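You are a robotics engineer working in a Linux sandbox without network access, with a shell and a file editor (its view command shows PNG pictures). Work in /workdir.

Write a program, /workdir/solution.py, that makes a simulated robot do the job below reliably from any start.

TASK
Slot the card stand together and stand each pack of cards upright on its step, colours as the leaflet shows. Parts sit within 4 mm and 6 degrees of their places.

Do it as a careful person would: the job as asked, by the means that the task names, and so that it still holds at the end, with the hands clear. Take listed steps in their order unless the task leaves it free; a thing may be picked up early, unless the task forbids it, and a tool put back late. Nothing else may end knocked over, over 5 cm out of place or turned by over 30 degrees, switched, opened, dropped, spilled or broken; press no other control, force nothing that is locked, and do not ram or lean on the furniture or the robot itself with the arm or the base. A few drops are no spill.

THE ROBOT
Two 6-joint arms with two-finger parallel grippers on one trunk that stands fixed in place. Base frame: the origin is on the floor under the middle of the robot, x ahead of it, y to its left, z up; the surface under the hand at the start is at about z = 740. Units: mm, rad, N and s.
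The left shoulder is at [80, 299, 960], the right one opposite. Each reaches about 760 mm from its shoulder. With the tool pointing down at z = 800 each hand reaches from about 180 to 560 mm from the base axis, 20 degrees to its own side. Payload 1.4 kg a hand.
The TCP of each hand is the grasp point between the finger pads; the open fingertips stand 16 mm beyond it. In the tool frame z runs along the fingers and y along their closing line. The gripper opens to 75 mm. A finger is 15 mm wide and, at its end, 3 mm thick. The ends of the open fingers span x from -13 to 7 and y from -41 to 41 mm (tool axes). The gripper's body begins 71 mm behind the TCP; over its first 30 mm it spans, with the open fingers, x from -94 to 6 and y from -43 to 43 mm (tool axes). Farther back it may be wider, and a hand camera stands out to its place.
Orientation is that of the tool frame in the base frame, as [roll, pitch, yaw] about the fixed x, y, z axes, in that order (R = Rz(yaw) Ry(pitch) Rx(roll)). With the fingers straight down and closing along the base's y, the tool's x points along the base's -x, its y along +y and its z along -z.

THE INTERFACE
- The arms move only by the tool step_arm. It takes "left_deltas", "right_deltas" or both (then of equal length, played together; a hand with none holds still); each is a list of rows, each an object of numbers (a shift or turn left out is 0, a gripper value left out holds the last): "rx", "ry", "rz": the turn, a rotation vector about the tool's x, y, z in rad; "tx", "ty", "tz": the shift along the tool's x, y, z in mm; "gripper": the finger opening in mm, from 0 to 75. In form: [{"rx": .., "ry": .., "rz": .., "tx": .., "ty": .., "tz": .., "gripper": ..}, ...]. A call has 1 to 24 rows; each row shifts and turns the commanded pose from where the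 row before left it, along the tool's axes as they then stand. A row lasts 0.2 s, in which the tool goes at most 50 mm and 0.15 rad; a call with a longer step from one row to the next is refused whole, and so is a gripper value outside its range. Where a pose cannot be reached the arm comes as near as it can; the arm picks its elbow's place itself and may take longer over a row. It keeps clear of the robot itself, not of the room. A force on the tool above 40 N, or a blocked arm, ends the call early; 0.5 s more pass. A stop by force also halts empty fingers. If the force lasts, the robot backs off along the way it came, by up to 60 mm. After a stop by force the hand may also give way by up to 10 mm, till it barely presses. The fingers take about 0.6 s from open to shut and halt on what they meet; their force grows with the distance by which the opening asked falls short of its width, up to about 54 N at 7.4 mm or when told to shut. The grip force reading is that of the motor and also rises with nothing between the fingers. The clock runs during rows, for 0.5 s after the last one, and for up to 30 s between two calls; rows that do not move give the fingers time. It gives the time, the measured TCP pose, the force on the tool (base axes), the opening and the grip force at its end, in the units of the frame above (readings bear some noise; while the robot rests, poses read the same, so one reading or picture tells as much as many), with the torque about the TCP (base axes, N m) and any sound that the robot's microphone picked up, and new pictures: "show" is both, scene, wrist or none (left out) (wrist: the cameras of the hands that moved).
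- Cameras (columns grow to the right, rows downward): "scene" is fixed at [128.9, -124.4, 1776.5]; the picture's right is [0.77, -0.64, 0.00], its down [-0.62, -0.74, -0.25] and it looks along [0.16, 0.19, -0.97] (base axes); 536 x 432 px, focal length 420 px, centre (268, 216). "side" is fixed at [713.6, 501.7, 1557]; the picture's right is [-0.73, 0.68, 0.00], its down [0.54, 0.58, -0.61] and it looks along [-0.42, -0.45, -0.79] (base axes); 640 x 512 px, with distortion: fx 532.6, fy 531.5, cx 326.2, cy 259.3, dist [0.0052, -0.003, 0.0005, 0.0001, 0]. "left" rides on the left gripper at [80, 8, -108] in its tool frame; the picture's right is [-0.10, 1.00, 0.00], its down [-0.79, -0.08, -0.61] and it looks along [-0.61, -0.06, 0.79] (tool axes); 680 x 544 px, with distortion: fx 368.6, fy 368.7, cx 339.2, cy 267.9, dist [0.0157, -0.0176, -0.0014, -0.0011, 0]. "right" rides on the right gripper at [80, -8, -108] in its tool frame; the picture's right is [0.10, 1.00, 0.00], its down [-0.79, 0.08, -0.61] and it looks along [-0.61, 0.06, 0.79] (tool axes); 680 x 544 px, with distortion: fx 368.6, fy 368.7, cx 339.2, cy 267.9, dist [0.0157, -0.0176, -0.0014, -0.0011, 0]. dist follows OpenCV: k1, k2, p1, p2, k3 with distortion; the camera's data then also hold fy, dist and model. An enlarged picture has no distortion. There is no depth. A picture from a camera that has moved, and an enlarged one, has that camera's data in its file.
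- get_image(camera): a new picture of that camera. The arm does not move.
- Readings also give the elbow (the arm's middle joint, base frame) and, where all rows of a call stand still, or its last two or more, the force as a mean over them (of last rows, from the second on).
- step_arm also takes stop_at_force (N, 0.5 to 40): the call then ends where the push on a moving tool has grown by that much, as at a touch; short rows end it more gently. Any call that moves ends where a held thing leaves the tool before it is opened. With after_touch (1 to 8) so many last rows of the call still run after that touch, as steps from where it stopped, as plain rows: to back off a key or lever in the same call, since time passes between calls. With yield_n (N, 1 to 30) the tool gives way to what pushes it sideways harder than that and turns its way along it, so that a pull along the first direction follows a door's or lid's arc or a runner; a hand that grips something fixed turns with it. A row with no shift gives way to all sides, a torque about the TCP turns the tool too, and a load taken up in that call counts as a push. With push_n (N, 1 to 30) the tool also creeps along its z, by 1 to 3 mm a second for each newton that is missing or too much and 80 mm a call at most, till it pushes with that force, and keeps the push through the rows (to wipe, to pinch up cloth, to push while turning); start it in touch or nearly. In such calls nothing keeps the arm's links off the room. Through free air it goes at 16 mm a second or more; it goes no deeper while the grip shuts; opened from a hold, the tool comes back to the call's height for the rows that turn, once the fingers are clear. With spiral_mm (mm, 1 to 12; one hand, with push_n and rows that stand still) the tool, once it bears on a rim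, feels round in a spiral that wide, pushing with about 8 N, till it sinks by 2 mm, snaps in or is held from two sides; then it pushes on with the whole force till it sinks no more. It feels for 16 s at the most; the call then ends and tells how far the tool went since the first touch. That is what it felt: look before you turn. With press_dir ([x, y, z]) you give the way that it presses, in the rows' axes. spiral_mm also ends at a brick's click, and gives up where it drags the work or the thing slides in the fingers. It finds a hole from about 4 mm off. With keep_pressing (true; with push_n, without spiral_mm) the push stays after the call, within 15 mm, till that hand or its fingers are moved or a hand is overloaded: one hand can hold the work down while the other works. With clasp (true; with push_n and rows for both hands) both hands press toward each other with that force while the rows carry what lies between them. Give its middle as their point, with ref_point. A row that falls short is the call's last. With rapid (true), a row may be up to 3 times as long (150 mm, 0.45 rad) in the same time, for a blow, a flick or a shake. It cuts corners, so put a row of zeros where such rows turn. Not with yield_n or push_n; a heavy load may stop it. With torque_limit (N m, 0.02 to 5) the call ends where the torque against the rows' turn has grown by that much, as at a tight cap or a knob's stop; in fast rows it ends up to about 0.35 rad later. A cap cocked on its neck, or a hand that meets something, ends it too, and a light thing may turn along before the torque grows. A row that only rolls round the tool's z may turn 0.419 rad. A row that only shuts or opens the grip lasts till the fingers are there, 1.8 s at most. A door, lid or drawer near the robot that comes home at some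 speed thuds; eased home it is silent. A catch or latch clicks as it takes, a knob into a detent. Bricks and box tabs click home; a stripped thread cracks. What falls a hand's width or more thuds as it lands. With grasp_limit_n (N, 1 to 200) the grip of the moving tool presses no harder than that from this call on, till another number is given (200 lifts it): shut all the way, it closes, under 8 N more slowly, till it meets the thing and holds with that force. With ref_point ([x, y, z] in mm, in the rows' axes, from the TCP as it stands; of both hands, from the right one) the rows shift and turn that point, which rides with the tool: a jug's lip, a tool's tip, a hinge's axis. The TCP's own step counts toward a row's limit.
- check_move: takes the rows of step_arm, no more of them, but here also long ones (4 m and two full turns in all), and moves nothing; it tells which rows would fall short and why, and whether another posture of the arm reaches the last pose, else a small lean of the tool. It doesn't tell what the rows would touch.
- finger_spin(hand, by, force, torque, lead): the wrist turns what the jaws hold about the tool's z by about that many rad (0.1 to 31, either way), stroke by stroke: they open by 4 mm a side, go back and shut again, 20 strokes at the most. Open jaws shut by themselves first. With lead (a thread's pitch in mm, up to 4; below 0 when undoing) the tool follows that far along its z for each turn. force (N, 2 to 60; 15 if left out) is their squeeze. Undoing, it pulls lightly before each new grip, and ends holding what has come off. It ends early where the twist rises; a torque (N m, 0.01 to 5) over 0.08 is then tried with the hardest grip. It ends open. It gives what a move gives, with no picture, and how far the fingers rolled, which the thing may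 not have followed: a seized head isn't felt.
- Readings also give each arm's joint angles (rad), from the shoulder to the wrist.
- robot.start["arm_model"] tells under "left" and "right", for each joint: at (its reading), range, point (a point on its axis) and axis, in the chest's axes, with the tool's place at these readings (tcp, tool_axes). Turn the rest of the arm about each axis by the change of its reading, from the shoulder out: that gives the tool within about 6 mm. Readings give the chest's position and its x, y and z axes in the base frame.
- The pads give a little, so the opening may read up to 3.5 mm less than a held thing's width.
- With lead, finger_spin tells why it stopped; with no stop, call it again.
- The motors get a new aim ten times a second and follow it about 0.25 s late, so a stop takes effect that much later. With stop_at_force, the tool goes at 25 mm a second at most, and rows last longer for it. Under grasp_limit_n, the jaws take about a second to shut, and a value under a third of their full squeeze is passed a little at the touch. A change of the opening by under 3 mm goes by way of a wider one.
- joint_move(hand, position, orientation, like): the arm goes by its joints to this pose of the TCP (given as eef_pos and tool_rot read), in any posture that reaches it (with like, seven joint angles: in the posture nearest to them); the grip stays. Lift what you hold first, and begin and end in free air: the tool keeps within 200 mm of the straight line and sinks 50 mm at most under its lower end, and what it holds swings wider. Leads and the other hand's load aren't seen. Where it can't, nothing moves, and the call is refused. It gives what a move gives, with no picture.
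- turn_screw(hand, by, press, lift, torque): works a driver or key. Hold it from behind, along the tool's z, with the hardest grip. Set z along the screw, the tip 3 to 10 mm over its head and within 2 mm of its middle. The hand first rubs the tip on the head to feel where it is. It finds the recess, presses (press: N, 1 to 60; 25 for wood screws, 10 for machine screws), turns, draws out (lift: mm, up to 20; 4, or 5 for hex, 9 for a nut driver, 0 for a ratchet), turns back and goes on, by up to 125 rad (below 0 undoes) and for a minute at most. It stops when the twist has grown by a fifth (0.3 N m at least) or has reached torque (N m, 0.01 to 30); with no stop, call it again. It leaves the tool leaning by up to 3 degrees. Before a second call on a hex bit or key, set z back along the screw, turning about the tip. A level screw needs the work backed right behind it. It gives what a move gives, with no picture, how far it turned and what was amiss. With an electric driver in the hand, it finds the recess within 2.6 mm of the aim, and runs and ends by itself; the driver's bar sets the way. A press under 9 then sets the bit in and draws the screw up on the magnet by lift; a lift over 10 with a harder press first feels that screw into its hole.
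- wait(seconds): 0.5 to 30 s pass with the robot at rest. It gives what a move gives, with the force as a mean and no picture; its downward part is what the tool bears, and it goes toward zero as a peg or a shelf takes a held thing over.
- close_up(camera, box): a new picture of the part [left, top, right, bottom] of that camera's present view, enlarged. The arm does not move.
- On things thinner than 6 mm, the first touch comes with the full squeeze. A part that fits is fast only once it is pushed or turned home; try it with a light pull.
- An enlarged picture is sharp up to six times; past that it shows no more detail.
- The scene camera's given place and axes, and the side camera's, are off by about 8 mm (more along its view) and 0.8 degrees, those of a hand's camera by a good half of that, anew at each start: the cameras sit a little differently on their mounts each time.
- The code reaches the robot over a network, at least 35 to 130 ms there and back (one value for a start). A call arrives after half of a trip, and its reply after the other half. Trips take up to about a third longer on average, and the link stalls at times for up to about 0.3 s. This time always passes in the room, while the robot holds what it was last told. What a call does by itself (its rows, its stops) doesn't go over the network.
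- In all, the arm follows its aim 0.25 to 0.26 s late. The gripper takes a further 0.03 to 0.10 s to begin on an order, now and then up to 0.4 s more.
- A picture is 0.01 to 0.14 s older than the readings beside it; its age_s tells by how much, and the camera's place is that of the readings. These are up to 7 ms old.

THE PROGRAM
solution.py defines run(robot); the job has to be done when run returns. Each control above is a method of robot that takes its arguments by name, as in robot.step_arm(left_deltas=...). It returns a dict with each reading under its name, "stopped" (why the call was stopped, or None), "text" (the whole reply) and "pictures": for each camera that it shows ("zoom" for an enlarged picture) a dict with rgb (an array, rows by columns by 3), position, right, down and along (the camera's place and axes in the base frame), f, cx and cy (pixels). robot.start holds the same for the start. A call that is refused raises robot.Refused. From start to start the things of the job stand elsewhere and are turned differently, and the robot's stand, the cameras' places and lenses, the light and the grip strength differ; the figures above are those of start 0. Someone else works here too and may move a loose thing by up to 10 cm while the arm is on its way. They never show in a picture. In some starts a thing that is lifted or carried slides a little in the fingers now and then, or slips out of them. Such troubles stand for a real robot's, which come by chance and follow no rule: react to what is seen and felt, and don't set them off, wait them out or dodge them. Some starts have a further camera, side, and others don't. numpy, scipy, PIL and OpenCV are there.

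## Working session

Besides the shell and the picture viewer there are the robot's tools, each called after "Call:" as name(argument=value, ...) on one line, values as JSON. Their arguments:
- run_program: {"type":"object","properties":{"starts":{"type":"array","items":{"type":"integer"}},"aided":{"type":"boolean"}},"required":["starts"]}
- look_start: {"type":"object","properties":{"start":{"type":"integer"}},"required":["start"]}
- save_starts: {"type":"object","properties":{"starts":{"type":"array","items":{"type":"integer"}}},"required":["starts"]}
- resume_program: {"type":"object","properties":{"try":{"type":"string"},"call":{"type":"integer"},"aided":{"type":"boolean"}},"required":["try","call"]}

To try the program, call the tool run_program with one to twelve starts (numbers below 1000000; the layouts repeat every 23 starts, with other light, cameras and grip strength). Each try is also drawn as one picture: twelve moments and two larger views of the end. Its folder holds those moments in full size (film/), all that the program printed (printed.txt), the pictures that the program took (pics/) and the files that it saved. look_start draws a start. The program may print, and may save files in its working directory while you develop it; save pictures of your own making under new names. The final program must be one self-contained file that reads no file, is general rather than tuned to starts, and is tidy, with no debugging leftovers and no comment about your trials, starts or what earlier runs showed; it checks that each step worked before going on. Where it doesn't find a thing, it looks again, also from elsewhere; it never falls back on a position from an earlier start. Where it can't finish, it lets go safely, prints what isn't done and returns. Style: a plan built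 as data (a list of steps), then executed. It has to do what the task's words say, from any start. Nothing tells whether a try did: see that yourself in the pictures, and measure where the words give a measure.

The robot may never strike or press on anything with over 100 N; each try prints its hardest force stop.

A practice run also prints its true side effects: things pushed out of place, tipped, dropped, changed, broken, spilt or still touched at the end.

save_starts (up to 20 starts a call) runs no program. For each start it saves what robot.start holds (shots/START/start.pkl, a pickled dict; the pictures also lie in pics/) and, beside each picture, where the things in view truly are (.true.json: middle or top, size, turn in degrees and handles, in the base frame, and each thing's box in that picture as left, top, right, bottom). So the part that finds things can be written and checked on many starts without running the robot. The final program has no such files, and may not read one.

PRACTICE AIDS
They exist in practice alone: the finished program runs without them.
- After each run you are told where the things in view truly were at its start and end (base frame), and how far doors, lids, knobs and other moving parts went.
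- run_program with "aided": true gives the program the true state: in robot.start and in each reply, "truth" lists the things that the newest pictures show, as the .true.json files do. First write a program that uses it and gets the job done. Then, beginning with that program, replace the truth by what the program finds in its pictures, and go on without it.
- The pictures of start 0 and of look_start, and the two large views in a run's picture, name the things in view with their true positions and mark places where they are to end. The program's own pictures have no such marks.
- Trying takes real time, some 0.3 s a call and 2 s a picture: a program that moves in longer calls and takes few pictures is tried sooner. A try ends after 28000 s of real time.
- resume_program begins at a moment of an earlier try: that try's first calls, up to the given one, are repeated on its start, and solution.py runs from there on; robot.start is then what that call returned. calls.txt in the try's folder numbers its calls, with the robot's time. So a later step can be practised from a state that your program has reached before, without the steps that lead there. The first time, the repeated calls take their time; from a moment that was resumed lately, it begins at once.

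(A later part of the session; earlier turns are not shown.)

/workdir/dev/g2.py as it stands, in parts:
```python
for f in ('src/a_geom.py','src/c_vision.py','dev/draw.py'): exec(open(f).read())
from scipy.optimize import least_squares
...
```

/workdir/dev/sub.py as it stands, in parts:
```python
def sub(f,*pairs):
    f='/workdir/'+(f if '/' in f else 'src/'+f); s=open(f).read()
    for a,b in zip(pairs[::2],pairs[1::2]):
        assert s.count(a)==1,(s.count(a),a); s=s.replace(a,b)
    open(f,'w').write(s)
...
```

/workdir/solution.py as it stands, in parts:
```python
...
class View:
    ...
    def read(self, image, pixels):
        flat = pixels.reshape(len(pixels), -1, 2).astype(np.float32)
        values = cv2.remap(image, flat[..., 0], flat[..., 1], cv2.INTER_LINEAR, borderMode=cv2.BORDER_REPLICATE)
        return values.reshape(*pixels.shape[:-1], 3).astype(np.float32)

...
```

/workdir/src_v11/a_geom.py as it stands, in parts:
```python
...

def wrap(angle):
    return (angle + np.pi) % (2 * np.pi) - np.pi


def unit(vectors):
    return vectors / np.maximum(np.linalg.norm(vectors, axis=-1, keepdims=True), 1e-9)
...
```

Call:
run_program(starts=[172,173,174,175,176,177,178,179,180,181,182,183])

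```text
start 172: the program ran to its end; ended at 1141 s after 546 calls; force stops 0; side effects: none; picture: runs/045_start172/film.png
truly, at the start (base frame, mm): card stand base middle [401.0, 36.0, 749.0], turned -101.0 degrees; stepped cheek middle [400.0, 393.0, 838.0], turned -90.0 degrees; stepped cheek middle [404.0, -319.0, 838.0], turned -81.0 degrees; teal name slat middle [300.0, 275.0, 790.0], turned -90.0 degrees; plain slat middle [340.0, 275.0, 790.0], turned -90.0 degrees; plain slat middle [380.0, 275.0, 790.0], turned -90.0 degrees; plain slat middle [420.0, 275.0, 790.0], turned -90.0 degrees; plain slat middle [460.0, 275.0, 790.0], turned -90.0 degrees; plain slat middle [500.0, 275.0, 790.0], turned -90.0 degrees; yellow notecard pack middle [385.0, -204.0, 793.0], turned -81.0 degrees; pink notecard pack middle [482.0, -188.0, 793.0], turned -81.0 degrees; green notecard pack middle [289.0, -220.0, 793.0], turned -81.0 degrees; purple notecard pack middle [337.0, -212.0, 793.0], turned -81.0 degrees; blue notecard pack middle [434.0, -196.0, 793.0], turned -81.0 degrees; slat tray middle [400.0, 305.0, 756.0], turned -90.0 degrees; card pack tray middle [391.0, -240.0, 756.0], turned -81.0 degrees
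truly, at the end (base frame, mm): card stand base middle [366.0, 8.0, 749.0], turned -90.0 degrees; stepped cheek middle [366.0, 53.0, 837.0], turned -90.0 degrees; stepped cheek middle [367.0, -37.0, 837.0], turned -90.0 degrees; teal name slat middle [314.0, 8.0, 802.0], turned -90.0 degrees; plain slat middle [335.0, 8.0, 828.0], turned -90.0 degrees; plain slat middle [355.0, 8.0, 854.0], turned -90.0 degrees; plain slat middle [377.0, 8.0, 880.0], turned -90.0 degrees; plain slat middle [397.0, 8.0, 906.0], turned -90.0 degrees; plain slat middle [419.0, 8.0, 932.0], turned -90.0 degrees; yellow notecard pack middle [326.0, 8.0, 859.0], turned -90.0 degrees; pink notecard pack middle [345.0, 7.0, 885.0], turned -90.0 degrees; green notecard pack middle [364.0, 8.0, 911.0], turned -90.0 degrees; purple notecard pack middle [386.0, 8.0, 937.0], turned -90.0 degrees; blue notecard pack middle [406.0, 8.0, 963.0], turned -90.0 degrees; slat tray middle [400.0, 305.0, 756.0], turned -90.0 degrees; card pack tray middle [391.0, -240.0, 756.0], turned -81.0 degrees
The stand is slotted together and every pack stands on its step.

start 173: the program ran to its end; ended at 1094 s after 531 calls; force stops 0; side effects: none; picture: runs/045_start173/film.png
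truly, at the start (base frame, mm): card stand base middle [422.0, -7.0, 749.0], turned 161.0 degrees; stepped cheek middle [453.0, 342.0, 838.0], turned -92.0 degrees; stepped cheek middle [485.0, -359.0, 838.0], turned -80.0 degrees; teal name slat middle [349.0, 227.0, 790.0], turned -92.0 degrees; plain slat middle [389.0, 226.0, 790.0], turned -92.0 degrees; plain slat middle [429.0, 224.0, 790.0], turned -92.0 degrees; plain slat middle [469.0, 223.0, 790.0], turned -92.0 degrees; plain slat middle [509.0, 222.0, 790.0], turned -92.0 degrees; plain slat middle [549.0, 220.0, 790.0], turned -92.0 degrees; yellow notecard pack middle [465.0, -245.0, 793.0], turned -80.0 degrees; pink notecard pack middle [562.0, -228.0, 793.0], turned -80.0 degrees; green notecard pack middle [369.0, -262.0, 793.0], turned -80.0 degrees; purple notecard pack middle [417.0, -254.0, 793.0], turned -80.0 degrees; blue notecard pack middle [514.0, -237.0, 793.0], turned -80.0 degrees; slat tray middle [450.0, 254.0, 756.0], turned -92.0 degrees; card pack tray middle [471.0, -281.0, 756.0], turned -80.0 degrees
truly, at the end (base frame, mm): card stand base middle [383.0, -12.0, 749.0], turned -90.0 degrees; stepped cheek middle [383.0, 33.0, 837.0], turned -90.0 degrees; stepped cheek middle [383.0, -57.0, 837.0], turned -90.0 degrees; teal name slat middle [331.0, -12.0, 802.0], turned -90.0 degrees; plain slat middle [351.0, -12.0, 828.0], turned -90.0 degrees; plain slat middle [373.0, -12.0, 854.0], turned -90.0 degrees; plain slat middle [393.0, -12.0, 880.0], turned -90.0 degrees; plain slat middle [415.0, -12.0, 906.0], turned -90.0 degrees; plain slat middle [435.0, -13.0, 932.0], turned -90.0 degrees; yellow notecard pack middle [340.0, -13.0, 859.0], turned -90.0 degrees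; pink notecard pack middle [360.0, -14.0, 885.0], turned -90.0 degrees; green notecard pack middle [382.0, -13.0, 911.0], turned -90.0 degrees; purple notecard pack middle [402.0, -14.0, 937.0], turned -90.0 degrees; blue notecard pack middle [424.0, -13.0, 963.0], turned -90.0 degrees; card pack tray middle [472.0, -281.0, 756.0], turned -80.0 degrees; slat tray middle [449.0, 254.0, 756.0], turned -92.0 degrees
The stand is slotted together and every pack stands on its step.

start 174: the program ran to its end; ended at 1170 s after 538 calls; force stops 0; side effects: none; picture: runs/045_start174/film.png
truly, at the start (base frame, mm): card stand base middle [439.0, -100.0, 749.0], turned -64.0 degrees; stepped cheek middle [500.0, 254.0, 838.0], turned -90.0 degrees; stepped cheek middle [508.0, -469.0, 838.0], turned -85.0 degrees; teal name slat middle [399.0, 136.0, 790.0], turned -90.0 degrees; plain slat middle [439.0, 136.0, 790.0], turned -90.0 degrees; plain slat middle [479.0, 136.0, 790.0], turned -90.0 degrees; plain slat middle [519.0, 135.0, 790.0], turned -90.0 degrees; plain slat middle [559.0, 135.0, 790.0], turned -90.0 degrees; plain slat middle [599.0, 135.0, 790.0], turned -90.0 degrees; yellow notecard pack middle [499.0, -353.0, 793.0], turned -85.0 degrees; pink notecard pack middle [596.0, -345.0, 793.0], turned -85.0 degrees; green notecard pack middle [401.0, -361.0, 793.0], turned -85.0 degrees; purple notecard pack middle [450.0, -357.0, 793.0], turned -85.0 degrees; blue notecard pack middle [547.0, -349.0, 793.0], turned -85.0 degrees; card pack tray middle [501.0, -389.0, 756.0], turned -85.0 degrees; slat tray middle [500.0, 166.0, 756.0], turned -90.0 degrees
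truly, at the end (base frame, mm): card stand base middle [406.0, -71.0, 749.0], turned -90.0 degrees; stepped cheek middle [407.0, -26.0, 837.0], turned -90.0 degrees; stepped cheek middle [406.0, -116.0, 837.0], turned -90.0 degrees; teal name slat middle [354.0, -71.0, 802.0], turned -90.0 degrees; plain slat middle [375.0, -71.0, 828.0], turned -90.0 degrees; plain slat middle [396.0, -71.0, 854.0], turned -90.0 degrees; plain slat middle [417.0, -71.0, 880.0], turned -90.0 degrees; plain slat middle [438.0, -71.0, 906.0], turned -90.0 degrees; plain slat middle [459.0, -72.0, 932.0], turned -90.0 degrees; yellow notecard pack middle [364.0, -71.0, 859.0], turned -90.0 degrees; pink notecard pack middle [385.0, -72.0, 885.0], turned -90.0 degrees; green notecard pack middle [405.0, -71.0, 911.0], turned -90.0 degrees; purple notecard pack middle [428.0, -72.0, 937.0], turned -90.0 degrees; blue notecard pack middle [447.0, -72.0, 963.0], turned -90.0 degrees; card pack tray middle [501.0, -389.0, 756.0], turned -85.0 degrees
The stand is slotted together and every pack stands on its step.

start 175: the program ran to its end; ended at 1075 s after 519 calls; force stops 0; side effects: none; picture: runs/045_start175/film.png
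truly, at the start (base frame, mm): card stand base middle [456.0, 35.0, 749.0], turned -58.0 degrees; stepped cheek middle [445.0, 391.0, 838.0], turned -91.0 degrees; stepped cheek middle [458.0, -314.0, 838.0], turned -90.0 degrees; teal name slat middle [342.0, 275.0, 790.0], turned -91.0 degrees; plain slat middle [382.0, 275.0, 790.0], turned -91.0 degrees; plain slat middle [422.0, 274.0, 790.0], turned -91.0 degrees; plain slat middle [462.0, 273.0, 790.0], turned -91.0 degrees; plain slat middle [502.0, 272.0, 790.0], turned -91.0 degrees; plain slat middle [542.0, 271.0, 790.0], turned -91.0 degrees; yellow notecard pack middle [457.0, -198.0, 793.0], turned -90.0 degrees; pink notecard pack middle [555.0, -197.0, 793.0], turned -90.0 degrees; green notecard pack middle [359.0, -198.0, 793.0], turned -90.0 degrees; purple notecard pack middle [408.0, -198.0, 793.0], turned -90.0 degrees; blue notecard pack middle [506.0, -197.0, 793.0], turned -90.0 degrees; slat tray middle [443.0, 303.0, 756.0], turned -91.0 degrees; card pack tray middle [457.0, -234.0, 756.0], turned -90.0 degrees
truly, at the end (base frame, mm): card stand base middle [359.0, 3.0, 749.0], turned -89.0 degrees; stepped cheek middle [358.0, 48.0, 837.0], turned -89.0 degrees; stepped cheek middle [360.0, -42.0, 837.0], turned -89.0 degrees; teal name slat middle [307.0, 2.0, 802.0], turned -89.0 degrees; plain slat middle [327.0, 3.0, 828.0], turned -89.0 degrees; plain slat middle [349.0, 3.0, 854.0], turned -89.0 degrees; plain slat middle [370.0, 3.0, 880.0], turned -89.0 degrees; plain slat middle [391.0, 4.0, 906.0], turned -89.0 degrees; plain slat middle [411.0, 4.0, 932.0], turned -89.0 degrees; yellow notecard pack middle [316.0, 3.0, 859.0], turned -89.0 degrees; pink notecard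 pack middle [338.0, 2.0, 885.0], turned -89.0 degrees; green notecard pack middle [358.0, 1.0, 911.0], turned -89.0 degrees; purple notecard pack middle [379.0, 4.0, 937.0], turned -89.0 degrees; blue notecard pack middle [400.0, 5.0, 963.0], turned -88.0 degrees; slat tray middle [443.0, 303.0, 756.0], turned -91.0 degrees; card pack tray middle [457.0, -234.0, 756.0], turned -90.0 degrees
The stand is slotted together and every pack stands on its step.

start 176: the program ran to its end; ended at 1155 s after 537 calls; force stops 0; side effects: none; picture: runs/045_start176/film.png
truly, at the start (base frame, mm): card stand base middle [465.0, -99.0, 749.0], turned 33.0 degrees; stepped cheek middle [493.0, 257.0, 838.0], turned -92.0 degrees; stepped cheek middle [494.0, -445.0, 838.0], turned -90.0 degrees; teal name slat middle [390.0, 142.0, 790.0], turned -92.0 degrees; plain slat middle [430.0, 141.0, 790.0], turned -92.0 degrees; plain slat middle [470.0, 140.0, 790.0], turned -92.0 degrees; plain slat middle [510.0, 139.0, 790.0], turned -92.0 degrees; plain slat middle [550.0, 138.0, 790.0], turned -92.0 degrees; plain slat middle [590.0, 136.0, 790.0], turned -92.0 degrees; yellow notecard pack middle [493.0, -329.0, 793.0], turned -90.0 degrees; pink notecard pack middle [591.0, -329.0, 793.0], turned -90.0 degrees; green notecard pack middle [395.0, -330.0, 793.0], turned -90.0 degrees; purple notecard pack middle [444.0, -330.0, 793.0], turned -90.0 degrees; blue notecard pack middle [542.0, -329.0, 793.0], turned -90.0 degrees; card pack tray middle [493.0, -365.0, 756.0], turned -90.0 degrees; slat tray middle [491.0, 169.0, 756.0], turned -92.0 degrees
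truly, at the end (base frame, mm): card stand base middle [396.0, -61.0, 749.0], turned -90.0 degrees; stepped cheek middle [397.0, -16.0, 837.0], turned -90.0 degrees; stepped cheek middle [397.0, -106.0, 837.0], turned -90.0 degrees; teal name slat middle [344.0, -61.0, 802.0], turned -90.0 degrees; plain slat middle [365.0, -61.0, 828.0], turned -90.0 degrees; plain slat middle [386.0, -62.0, 854.0], turned -90.0 degrees; plain slat middle [407.0, -62.0, 880.0], turned -90.0 degrees; plain slat middle [428.0, -61.0, 906.0], turned -90.0 degrees; plain slat middle [449.0, -61.0, 932.0], turned -90.0 degrees; yellow notecard pack middle [354.0, -61.0, 859.0], turned -90.0 degrees; pink notecard pack middle [376.0, -62.0, 885.0], turned -90.0 degrees; green notecard pack middle [395.0, -63.0, 911.0], turned -90.0 degrees; purple notecard pack middle [418.0, -63.0, 937.0], turned -90.0 degrees; blue notecard pack middle [437.0, -61.0, 963.0], turned -90.0 degrees; card pack tray middle [493.0, -365.0, 756.0], turned -90.0 degrees
The stand is slotted together and every pack stands on its step.

start 177: the program ran to its end; ended at 1260 s after 586 calls; force stops 0; side effects: none; picture: runs/045_start177/film.png
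truly, at the start (base frame, mm): card stand base middle [360.0, 38.0, 749.0], turned 76.0 degrees; stepped cheek middle [474.0, 398.0, 838.0], turned -106.0 degrees; stepped cheek middle [467.0, -309.0, 838.0], turned -87.0 degrees; teal name slat middle [345.0, 313.0, 790.0], turned -106.0 degrees; plain slat middle [384.0, 302.0, 790.0], turned -106.0 degrees; plain slat middle [422.0, 291.0, 790.0], turned -106.0 degrees; plain slat middle [461.0, 280.0, 790.0], turned -106.0 degrees; plain slat middle [499.0, 268.0, 790.0], turned -106.0 degrees; plain slat middle [538.0, 257.0, 790.0], turned -106.0 degrees; yellow notecard pack middle [460.0, -193.0, 793.0], turned -87.0 degrees; pink notecard pack middle [558.0, -187.0, 793.0], turned -87.0 degrees; green notecard pack middle [362.0, -199.0, 793.0], turned -87.0 degrees; purple notecard pack middle [411.0, -196.0, 793.0], turned -87.0 degrees; blue notecard pack middle [509.0, -190.0, 793.0], turned -87.0 degrees; card pack tray middle [462.0, -229.0, 756.0], turned -87.0 degrees; slat tray middle [450.0, 314.0, 756.0], turned -106.0 degrees
truly, at the end (base frame, mm): card stand base middle [360.0, 5.0, 749.0], turned -89.0 degrees; stepped cheek middle [360.0, 50.0, 837.0], turned -89.0 degrees; stepped cheek middle [361.0, -40.0, 837.0], turned -89.0 degrees; teal name slat middle [308.0, 5.0, 802.0], turned -89.0 degrees; plain slat middle [329.0, 5.0, 828.0], turned -89.0 degrees; plain slat middle [350.0, 5.0, 854.0], turned -89.0 degrees; plain slat middle [371.0, 6.0, 880.0], turned -89.0 degrees; plain slat middle [392.0, 6.0, 906.0], turned -89.0 degrees; plain slat middle [413.0, 6.0, 932.0], turned -89.0 degrees; yellow notecard pack middle [319.0, 4.0, 859.0], turned -89.0 degrees; pink notecard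 pack middle [339.0, 5.0, 885.0], turned -89.0 degrees; green notecard pack middle [362.0, 6.0, 911.0], turned -89.0 degrees; purple notecard pack middle [381.0, 5.0, 937.0], turned -90.0 degrees; blue notecard pack middle [403.0, 6.0, 963.0], turned -89.0 degrees; slat tray middle [449.0, 314.0, 756.0], turned -106.0 degrees; card pack tray middle [461.0, -229.0, 756.0], turned -86.0 degrees
The stand is slotted together and every pack stands on its step.

start 178: the program ran to its end; ended at 1203 s after 539 calls; force stops 0; side effects: none; picture: runs/045_start178/film.png
truly, at the start (base frame, mm): card stand base middle [466.0, 16.0, 749.0], turned -6.0 degrees; stepped cheek middle [507.0, 363.0, 838.0], turned -92.0 degrees; stepped cheek middle [507.0, -353.0, 838.0], turned -94.0 degrees; teal name slat middle [402.0, 249.0, 790.0], turned -92.0 degrees; plain slat middle [442.0, 248.0, 790.0], turned -92.0 degrees; plain slat middle [482.0, 246.0, 790.0], turned -92.0 degrees; plain slat middle [522.0, 244.0, 790.0], turned -92.0 degrees; plain slat middle [562.0, 243.0, 790.0], turned -92.0 degrees; plain slat middle [602.0, 241.0, 790.0], turned -92.0 degrees; yellow notecard pack middle [515.0, -237.0, 793.0], turned -94.0 degrees; pink notecard pack middle [613.0, -244.0, 793.0], turned -94.0 degrees; green notecard pack middle [417.0, -230.0, 793.0], turned -94.0 degrees; purple notecard pack middle [466.0, -234.0, 793.0], turned -94.0 degrees; blue notecard pack middle [564.0, -241.0, 793.0], turned -94.0 degrees; slat tray middle [503.0, 275.0, 756.0], turned -92.0 degrees; card pack tray middle [512.0, -273.0, 756.0], turned -94.0 degrees
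truly, at the end (base frame, mm): card stand base middle [412.0, -13.0, 749.0], turned -90.0 degrees; stepped cheek middle [412.0, 32.0, 837.0], turned -90.0 degrees; stepped cheek middle [412.0, -58.0, 837.0], turned -90.0 degrees; teal name slat middle [360.0, -13.0, 802.0], turned -90.0 degrees; plain slat middle [380.0, -13.0, 828.0], turned -90.0 degrees; plain slat middle [402.0, -13.0, 854.0], turned -90.0 degrees; plain slat middle [423.0, -13.0, 880.0], turned -90.0 degrees; plain slat middle [444.0, -13.0, 906.0], turned -90.0 degrees; plain slat middle [465.0, -14.0, 932.0], turned -90.0 degrees; yellow notecard pack middle [370.0, -14.0, 859.0], turned -90.0 degrees; pink notecard pack middle [389.0, -14.0, 885.0], turned -90.0 degrees; green notecard pack middle [412.0, -14.0, 911.0], turned -90.0 degrees; purple notecard pack middle [434.0, -14.0, 937.0], turned -90.0 degrees; blue notecard pack middle [453.0, -13.0, 963.0], turned -90.0 degrees; slat tray middle [498.0, 276.0, 756.0], turned -92.0 degrees; card pack tray middle [512.0, -273.0, 756.0], turned -94.0 degrees
The stand is slotted together and every pack stands on its step.

start 179: the program ran to its end; ended at 1317 s after 602 calls; force stops 0; side effects: none; picture: runs/045_start179/film.png
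truly, at the start (base frame, mm): card stand base middle [514.0, -38.0, 749.0], turned 97.0 degrees; stepped cheek middle [452.0, 300.0, 838.0], turned -93.0 degrees; stepped cheek middle [456.0, -394.0, 838.0], turned -94.0 degrees; teal name slat middle [345.0, 188.0, 790.0], turned -93.0 degrees; plain slat middle [385.0, 185.0, 790.0], turned -93.0 degrees; plain slat middle [425.0, 183.0, 790.0], turned -93.0 degrees; plain slat middle [465.0, 181.0, 790.0], turned -93.0 degrees; plain slat middle [505.0, 179.0, 790.0], turned -93.0 degrees; plain slat middle [545.0, 176.0, 790.0], turned -93.0 degrees; yellow notecard pack middle [464.0, -278.0, 793.0], turned -94.0 degrees; pink notecard pack middle [562.0, -285.0, 793.0], turned -94.0 degrees; green notecard pack middle [366.0, -271.0, 793.0], turned -94.0 degrees; purple notecard pack middle [415.0, -274.0, 793.0], turned -94.0 degrees; blue notecard pack middle [513.0, -281.0, 793.0], turned -94.0 degrees; card pack tray middle [461.0, -314.0, 756.0], turned -94.0 degrees; slat tray middle [447.0, 212.0, 756.0], turned -93.0 degrees
truly, at the end (base frame, mm): card stand base middle [360.0, -24.0, 749.0], turned -89.0 degrees; stepped cheek middle [358.0, 21.0, 837.0], turned -89.0 degrees; stepped cheek middle [361.0, -69.0, 837.0], turned -89.0 degrees; teal name slat middle [307.0, -25.0, 802.0], turned -89.0 degrees; plain slat middle [328.0, -25.0, 828.0], turned -88.0 degrees; plain slat middle [349.0, -25.0, 854.0], turned -88.0 degrees; plain slat middle [370.0, -24.0, 880.0], turned -88.0 degrees; plain slat middle [391.0, -24.0, 906.0], turned -88.0 degrees; plain slat middle [412.0, -23.0, 932.0], turned -88.0 degrees; yellow notecard pack middle [316.0, -27.0, 859.0], turned -89.0 degrees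; pink notecard pack middle [338.0, -26.0, 885.0], turned -88.0 degrees; green notecard pack middle [359.0, -25.0, 911.0], turned -88.0 degrees; purple notecard pack middle [379.0, -26.0, 937.0], turned -88.0 degrees; blue notecard pack middle [401.0, -25.0, 963.0], turned -89.0 degrees; card pack tray middle [462.0, -314.0, 756.0], turned -94.0 degrees; slat tray middle [445.0, 212.0, 756.0], turned -93.0 degrees
The stand is slotted together and every pack stands on its step.

start 180: the program ran to its end; ended at 1333 s after 592 calls; force stops 0; side effects: none; picture: runs/045_start180/film.png
truly, at the start (base frame, mm): card stand base middle [545.0, 40.0, 749.0], turned -19.0 degrees; stepped cheek middle [500.0, 393.0, 838.0], turned -90.0 degrees; stepped cheek middle [529.0, -314.0, 838.0], turned -73.0 degrees; teal name slat middle [400.0, 275.0, 790.0], turned -90.0 degrees; plain slat middle [440.0, 275.0, 790.0], turned -90.0 degrees; plain slat middle [480.0, 275.0, 790.0], turned -90.0 degrees; plain slat middle [520.0, 275.0, 790.0], turned -90.0 degrees; plain slat middle [560.0, 275.0, 790.0], turned -90.0 degrees; plain slat middle [600.0, 275.0, 790.0], turned -90.0 degrees; yellow notecard pack middle [495.0, -203.0, 793.0], turned -73.0 degrees; pink notecard pack middle [589.0, -175.0, 793.0], turned -73.0 degrees; green notecard pack middle [401.0, -232.0, 793.0], turned -73.0 degrees; purple notecard pack middle [448.0, -218.0, 793.0], turned -73.0 degrees; blue notecard pack middle [542.0, -189.0, 793.0], turned -73.0 degrees; card pack tray middle [506.0, -238.0, 756.0], turned -73.0 degrees; slat tray middle [500.0, 305.0, 756.0], turned -90.0 degrees
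truly, at the end (base frame, mm): card stand base middle [407.0, 1.0, 749.0], turned -90.0 degrees; stepped cheek middle [407.0, 46.0, 837.0], turned -90.0 degrees; stepped cheek middle [407.0, -44.0, 837.0], turned -90.0 degrees; teal name slat middle [355.0, 0.0, 802.0], turned -90.0 degrees; plain slat middle [376.0, 0.0, 828.0], turned -90.0 degrees; plain slat middle [396.0, 0.0, 854.0], turned -90.0 degrees; plain slat middle [418.0, 1.0, 880.0], turned -90.0 degrees; plain slat middle [439.0, 1.0, 906.0], turned -90.0 degrees; plain slat middle [459.0, 1.0, 932.0], turned -90.0 degrees; yellow notecard pack middle [364.0, 0.0, 859.0], turned -90.0 degrees; pink notecard pack middle [386.0, -1.0, 885.0], turned -90.0 degrees; green notecard pack middle [406.0, 1.0, 911.0], turned -90.0 degrees; purple notecard pack middle [428.0, 0.0, 937.0], turned -90.0 degrees; blue notecard pack middle [448.0, 1.0, 963.0], turned -90.0 degrees; slat tray middle [500.0, 305.0, 756.0], turned -90.0 degrees
The stand is slotted together and every pack stands on its step.

start 181: the program ran to its end; ended at 1250 s after 572 calls; force stops 0; side effects: none; picture: runs/045_start181/film.png
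truly, at the start (base frame, mm): card stand base middle [435.0, -3.0, 749.0], turned 117.0 degrees; stepped cheek middle [450.0, 343.0, 838.0], turned -90.0 degrees; stepped cheek middle [448.0, -346.0, 838.0], turned -89.0 degrees; teal name slat middle [350.0, 225.0, 790.0], turned -90.0 degrees; plain slat middle [390.0, 225.0, 790.0], turned -90.0 degrees; plain slat middle [430.0, 225.0, 790.0], turned -90.0 degrees; plain slat middle [470.0, 225.0, 790.0], turned -90.0 degrees; plain slat middle [510.0, 225.0, 790.0], turned -90.0 degrees; plain slat middle [550.0, 225.0, 790.0], turned -90.0 degrees; yellow notecard pack middle [445.0, -230.0, 793.0], turned -89.0 degrees; pink notecard pack middle [543.0, -227.0, 793.0], turned -89.0 degrees; green notecard pack middle [347.0, -232.0, 793.0], turned -89.0 degrees; purple notecard pack middle [396.0, -231.0, 793.0], turned -89.0 degrees; blue notecard pack middle [494.0, -228.0, 793.0], turned -89.0 degrees; card pack tray middle [446.0, -266.0, 756.0], turned -89.0 degrees; slat tray middle [450.0, 255.0, 756.0], turned -90.0 degrees
truly, at the end (base frame, mm): card stand base middle [359.0, -23.0, 749.0], turned -90.0 degrees; stepped cheek middle [360.0, 22.0, 837.0], turned -90.0 degrees; stepped cheek middle [359.0, -68.0, 837.0], turned -90.0 degrees; teal name slat middle [307.0, -23.0, 802.0], turned -90.0 degrees; plain slat middle [328.0, -23.0, 828.0], turned -90.0 degrees; plain slat middle [349.0, -23.0, 854.0], turned -90.0 degrees; plain slat middle [370.0, -23.0, 880.0], turned -90.0 degrees; plain slat middle [391.0, -23.0, 906.0], turned -90.0 degrees; plain slat middle [412.0, -23.0, 932.0], turned -90.0 degrees; yellow notecard pack middle [316.0, -24.0, 859.0], turned -90.0 degrees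; pink notecard pack middle [338.0, -23.0, 885.0], turned -90.0 degrees; green notecard pack middle [359.0, -25.0, 911.0], turned -90.0 degrees; purple notecard pack middle [379.0, -22.0, 937.0], turned -90.0 degrees; blue notecard pack middle [401.0, -24.0, 963.0], turned -90.0 degrees; card pack tray middle [446.0, -266.0, 756.0], turned -89.0 degrees; slat tray middle [450.0, 255.0, 756.0], turned -90.0 degrees
The stand is slotted together and every pack stands on its step.

start 182: the program ran to its end; ended at 1221 s after 548 calls; force stops 0; side effects: none; picture: runs/045_start182/film.png
truly, at the start (base frame, mm): card stand base middle [329.0, 70.0, 749.0], turned 99.0 degrees; stepped cheek middle [398.0, 437.0, 838.0], turned -93.0 degrees; stepped cheek middle [400.0, -257.0, 838.0], turned -85.0 degrees; teal name slat middle [292.0, 325.0, 790.0], turned -93.0 degrees; plain slat middle [332.0, 323.0, 790.0], turned -93.0 degrees; plain slat middle [372.0, 321.0, 790.0], turned -93.0 degrees; plain slat middle [412.0, 319.0, 790.0], turned -93.0 degrees; plain slat middle [452.0, 316.0, 790.0], turned -93.0 degrees; plain slat middle [492.0, 314.0, 790.0], turned -93.0 degrees; yellow notecard pack middle [391.0, -141.0, 793.0], turned -85.0 degrees; pink notecard pack middle [489.0, -133.0, 793.0], turned -85.0 degrees; green notecard pack middle [293.0, -149.0, 793.0], turned -85.0 degrees; purple notecard pack middle [342.0, -145.0, 793.0], turned -85.0 degrees; blue notecard pack middle [440.0, -137.0, 793.0], turned -85.0 degrees; slat tray middle [393.0, 350.0, 756.0], turned -93.0 degrees; card pack tray middle [394.0, -177.0, 756.0], turned -85.0 degrees
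truly, at the end (base frame, mm): card stand base middle [340.0, 59.0, 749.0], turned -89.0 degrees; stepped cheek middle [340.0, 104.0, 837.0], turned -89.0 degrees; stepped cheek middle [341.0, 14.0, 837.0], turned -89.0 degrees; teal name slat middle [288.0, 58.0, 802.0], turned -89.0 degrees; plain slat middle [309.0, 58.0, 828.0], turned -89.0 degrees; plain slat middle [330.0, 59.0, 854.0], turned -89.0 degrees; plain slat middle [351.0, 59.0, 880.0], turned -89.0 degrees; plain slat middle [372.0, 59.0, 906.0], turned -89.0 degrees; plain slat middle [393.0, 60.0, 932.0], turned -89.0 degrees; yellow notecard pack middle [299.0, 58.0, 859.0], turned -89.0 degrees; pink notecard pack middle [320.0, 57.0, 885.0], turned -89.0 degrees; green notecard pack middle [341.0, 57.0, 911.0], turned -89.0 degrees; purple notecard pack middle [362.0, 58.0, 937.0], turned -89.0 degrees; blue notecard pack middle [382.0, 58.0, 963.0], turned -89.0 degrees; slat tray middle [392.0, 350.0, 756.0], turned -93.0 degrees; card pack tray middle [394.0, -177.0, 756.0], turned -85.0 degrees
The stand is slotted together and every pack stands on its step.

start 183: the program ran to its end; ended at 1114 s after 526 calls; force stops 0; side effects: none; picture: runs/045_start183/film.png
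truly, at the start (base frame, mm): card stand base middle [467.0, -27.0, 749.0], turned -32.0 degrees; stepped cheek middle [454.0, 355.0, 838.0], turned -94.0 degrees; stepped cheek middle [464.0, -367.0, 838.0], turned -82.0 degrees; teal name slat middle [346.0, 244.0, 790.0], turned -94.0 degrees; plain slat middle [386.0, 241.0, 790.0], turned -94.0 degrees; plain slat middle [426.0, 239.0, 790.0], turned -94.0 degrees; plain slat middle [466.0, 236.0, 790.0], turned -94.0 degrees; plain slat middle [506.0, 233.0, 790.0], turned -94.0 degrees; plain slat middle [545.0, 230.0, 790.0], turned -94.0 degrees; yellow notecard pack middle [447.0, -253.0, 793.0], turned -82.0 degrees; pink notecard pack middle [544.0, -238.0, 793.0], turned -82.0 degrees; green notecard pack middle [350.0, -267.0, 793.0], turned -82.0 degrees; purple notecard pack middle [398.0, -260.0, 793.0], turned -82.0 degrees; blue notecard pack middle [495.0, -245.0, 793.0], turned -82.0 degrees; card pack tray middle [452.0, -288.0, 756.0], turned -82.0 degrees; slat tray middle [448.0, 267.0, 756.0], turned -94.0 degrees
truly, at the end (base frame, mm): card stand base middle [356.0, -28.0, 749.0], turned -90.0 degrees; stepped cheek middle [355.0, 17.0, 837.0], turned -90.0 degrees; stepped cheek middle [356.0, -73.0, 837.0], turned -90.0 degrees; teal name slat middle [304.0, -28.0, 802.0], turned -89.0 degrees; plain slat middle [324.0, -28.0, 828.0], turned -89.0 degrees; plain slat middle [345.0, -28.0, 854.0], turned -89.0 degrees; plain slat middle [366.0, -28.0, 880.0], turned -89.0 degrees; plain slat middle [387.0, -28.0, 906.0], turned -89.0 degrees; plain slat middle [408.0, -28.0, 932.0], turned -89.0 degrees; yellow notecard pack middle [313.0, -30.0, 859.0], turned -89.0 degrees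; pink notecard pack middle [333.0, -27.0, 885.0], turned -89.0 degrees; green notecard pack middle [355.0, -29.0, 911.0], turned -89.0 degrees; purple notecard pack middle [375.0, -27.0, 937.0], turned -89.0 degrees; blue notecard pack middle [396.0, -29.0, 963.0], turned -89.0 degrees; slat tray middle [447.0, 267.0, 756.0], turned -94.0 degrees; card pack tray middle [452.0, -288.0, 756.0], turned -81.0 degrees
The stand is slotted together and every pack stands on its step.
```

View /workdir/runs/045_start179/film.png

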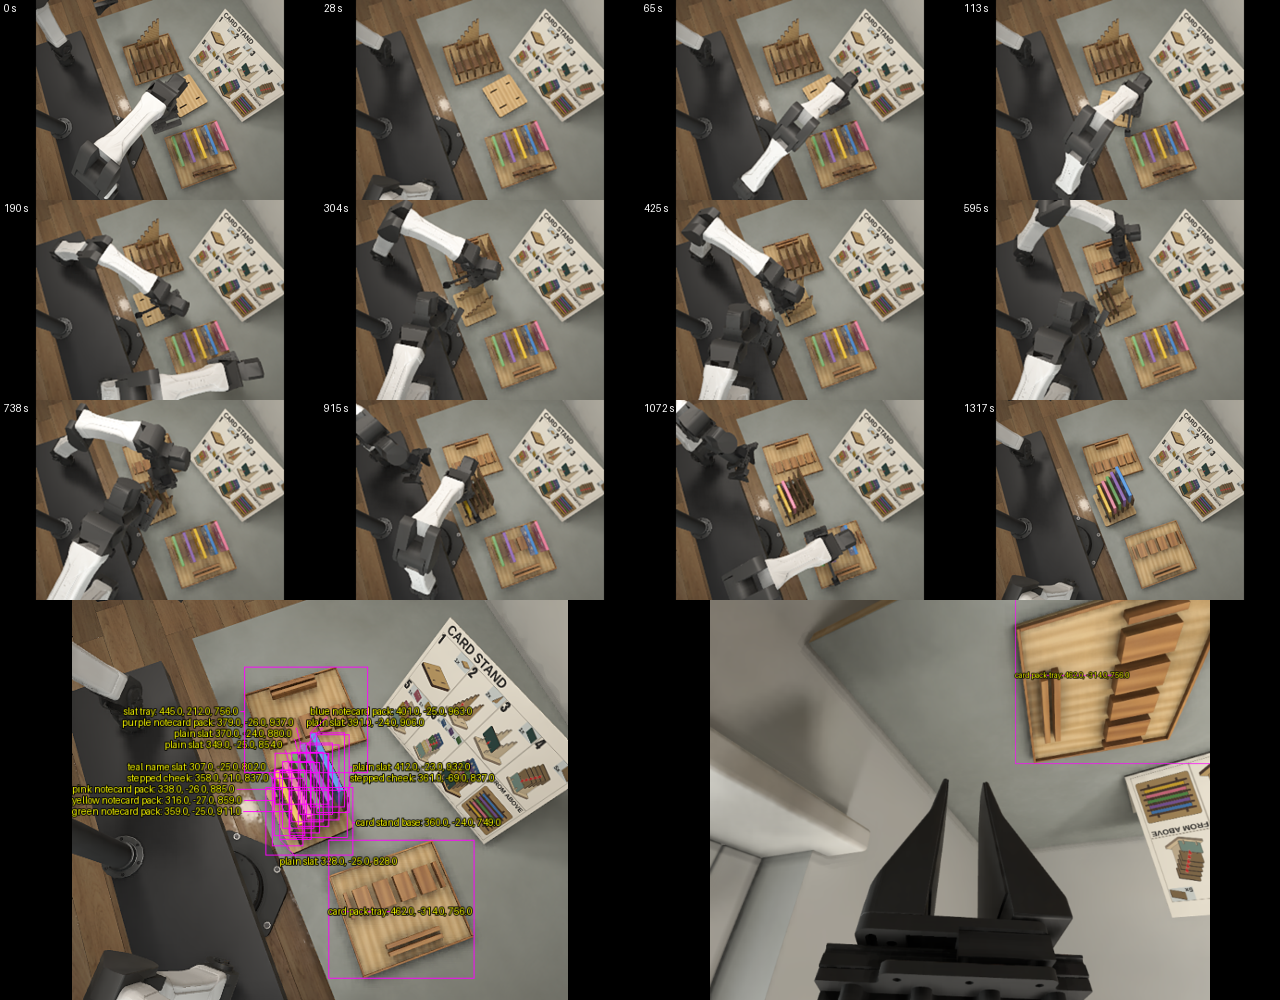

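```bash
cd /workdir && python3 - <<'E'
exec(open('/workdir/dev/sub.py').read())
sub('a_geom.py','''def wrap(angle):
    return (angle + np.pi) % (2 * np.pi) - np.pi


''','')
E
python3 dev/build.py final; awk 'length>120' solution.py; grep -n "#" solution.py | cut -c1-150; grep -n -i "trial\|start [0-9]\|earlier\|debug" solution.py; cp solution.py dev/solution_046.py
```

```text
1753 lines
21:# ---------------------------------------------------------------- poses
85:# ---------------------------------------------------------------- solids
224:# ---------------------------------------------------------------- the kit
225:# In every part's frame x runs from the stand's front to its back, y to the left and z up.
318:# ---------------------------------------------------------------- fitting shapes to pictures
600:# ---------------------------------------------------------------- the arms' build
601:# Joints, from the shoulder out: pan, shoulder, elbow, wrist pitch, wrist yaw, roll. Side is 1 on the left, else -1.
605:FOLD_LIMITS = ((0.0, 0.5, 0.8, 1.4), (2.95, 2.6, 2.44, 2.28))  # wrist pitches, and how far the elbow may bend at them
692:# ---------------------------------------------------------------- cameras and arms
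1011:# ---------------------------------------------------------------- knowing where things are
1191:# ---------------------------------------------------------------- setting out the base
1296:# ---------------------------------------------------------------- fetching a part and putting it in
1298:# How each kind of part is handled. Spots are where the TCP may lie on it, yaws turn the fingers across it, and the
1299:# hand comes from and goes "away". The way in lists offsets from its seat, each with the sideways miss allowed at its
1300:# feet. From there it slides down against what guides it, and is pressed toward a last offset. With its feet below
1301:# "mouth" it has entered, below "home" it is in.
1573:# ---------------------------------------------------------------- the plan
1677:# ---------------------------------------------------------------- carrying out the plan
```

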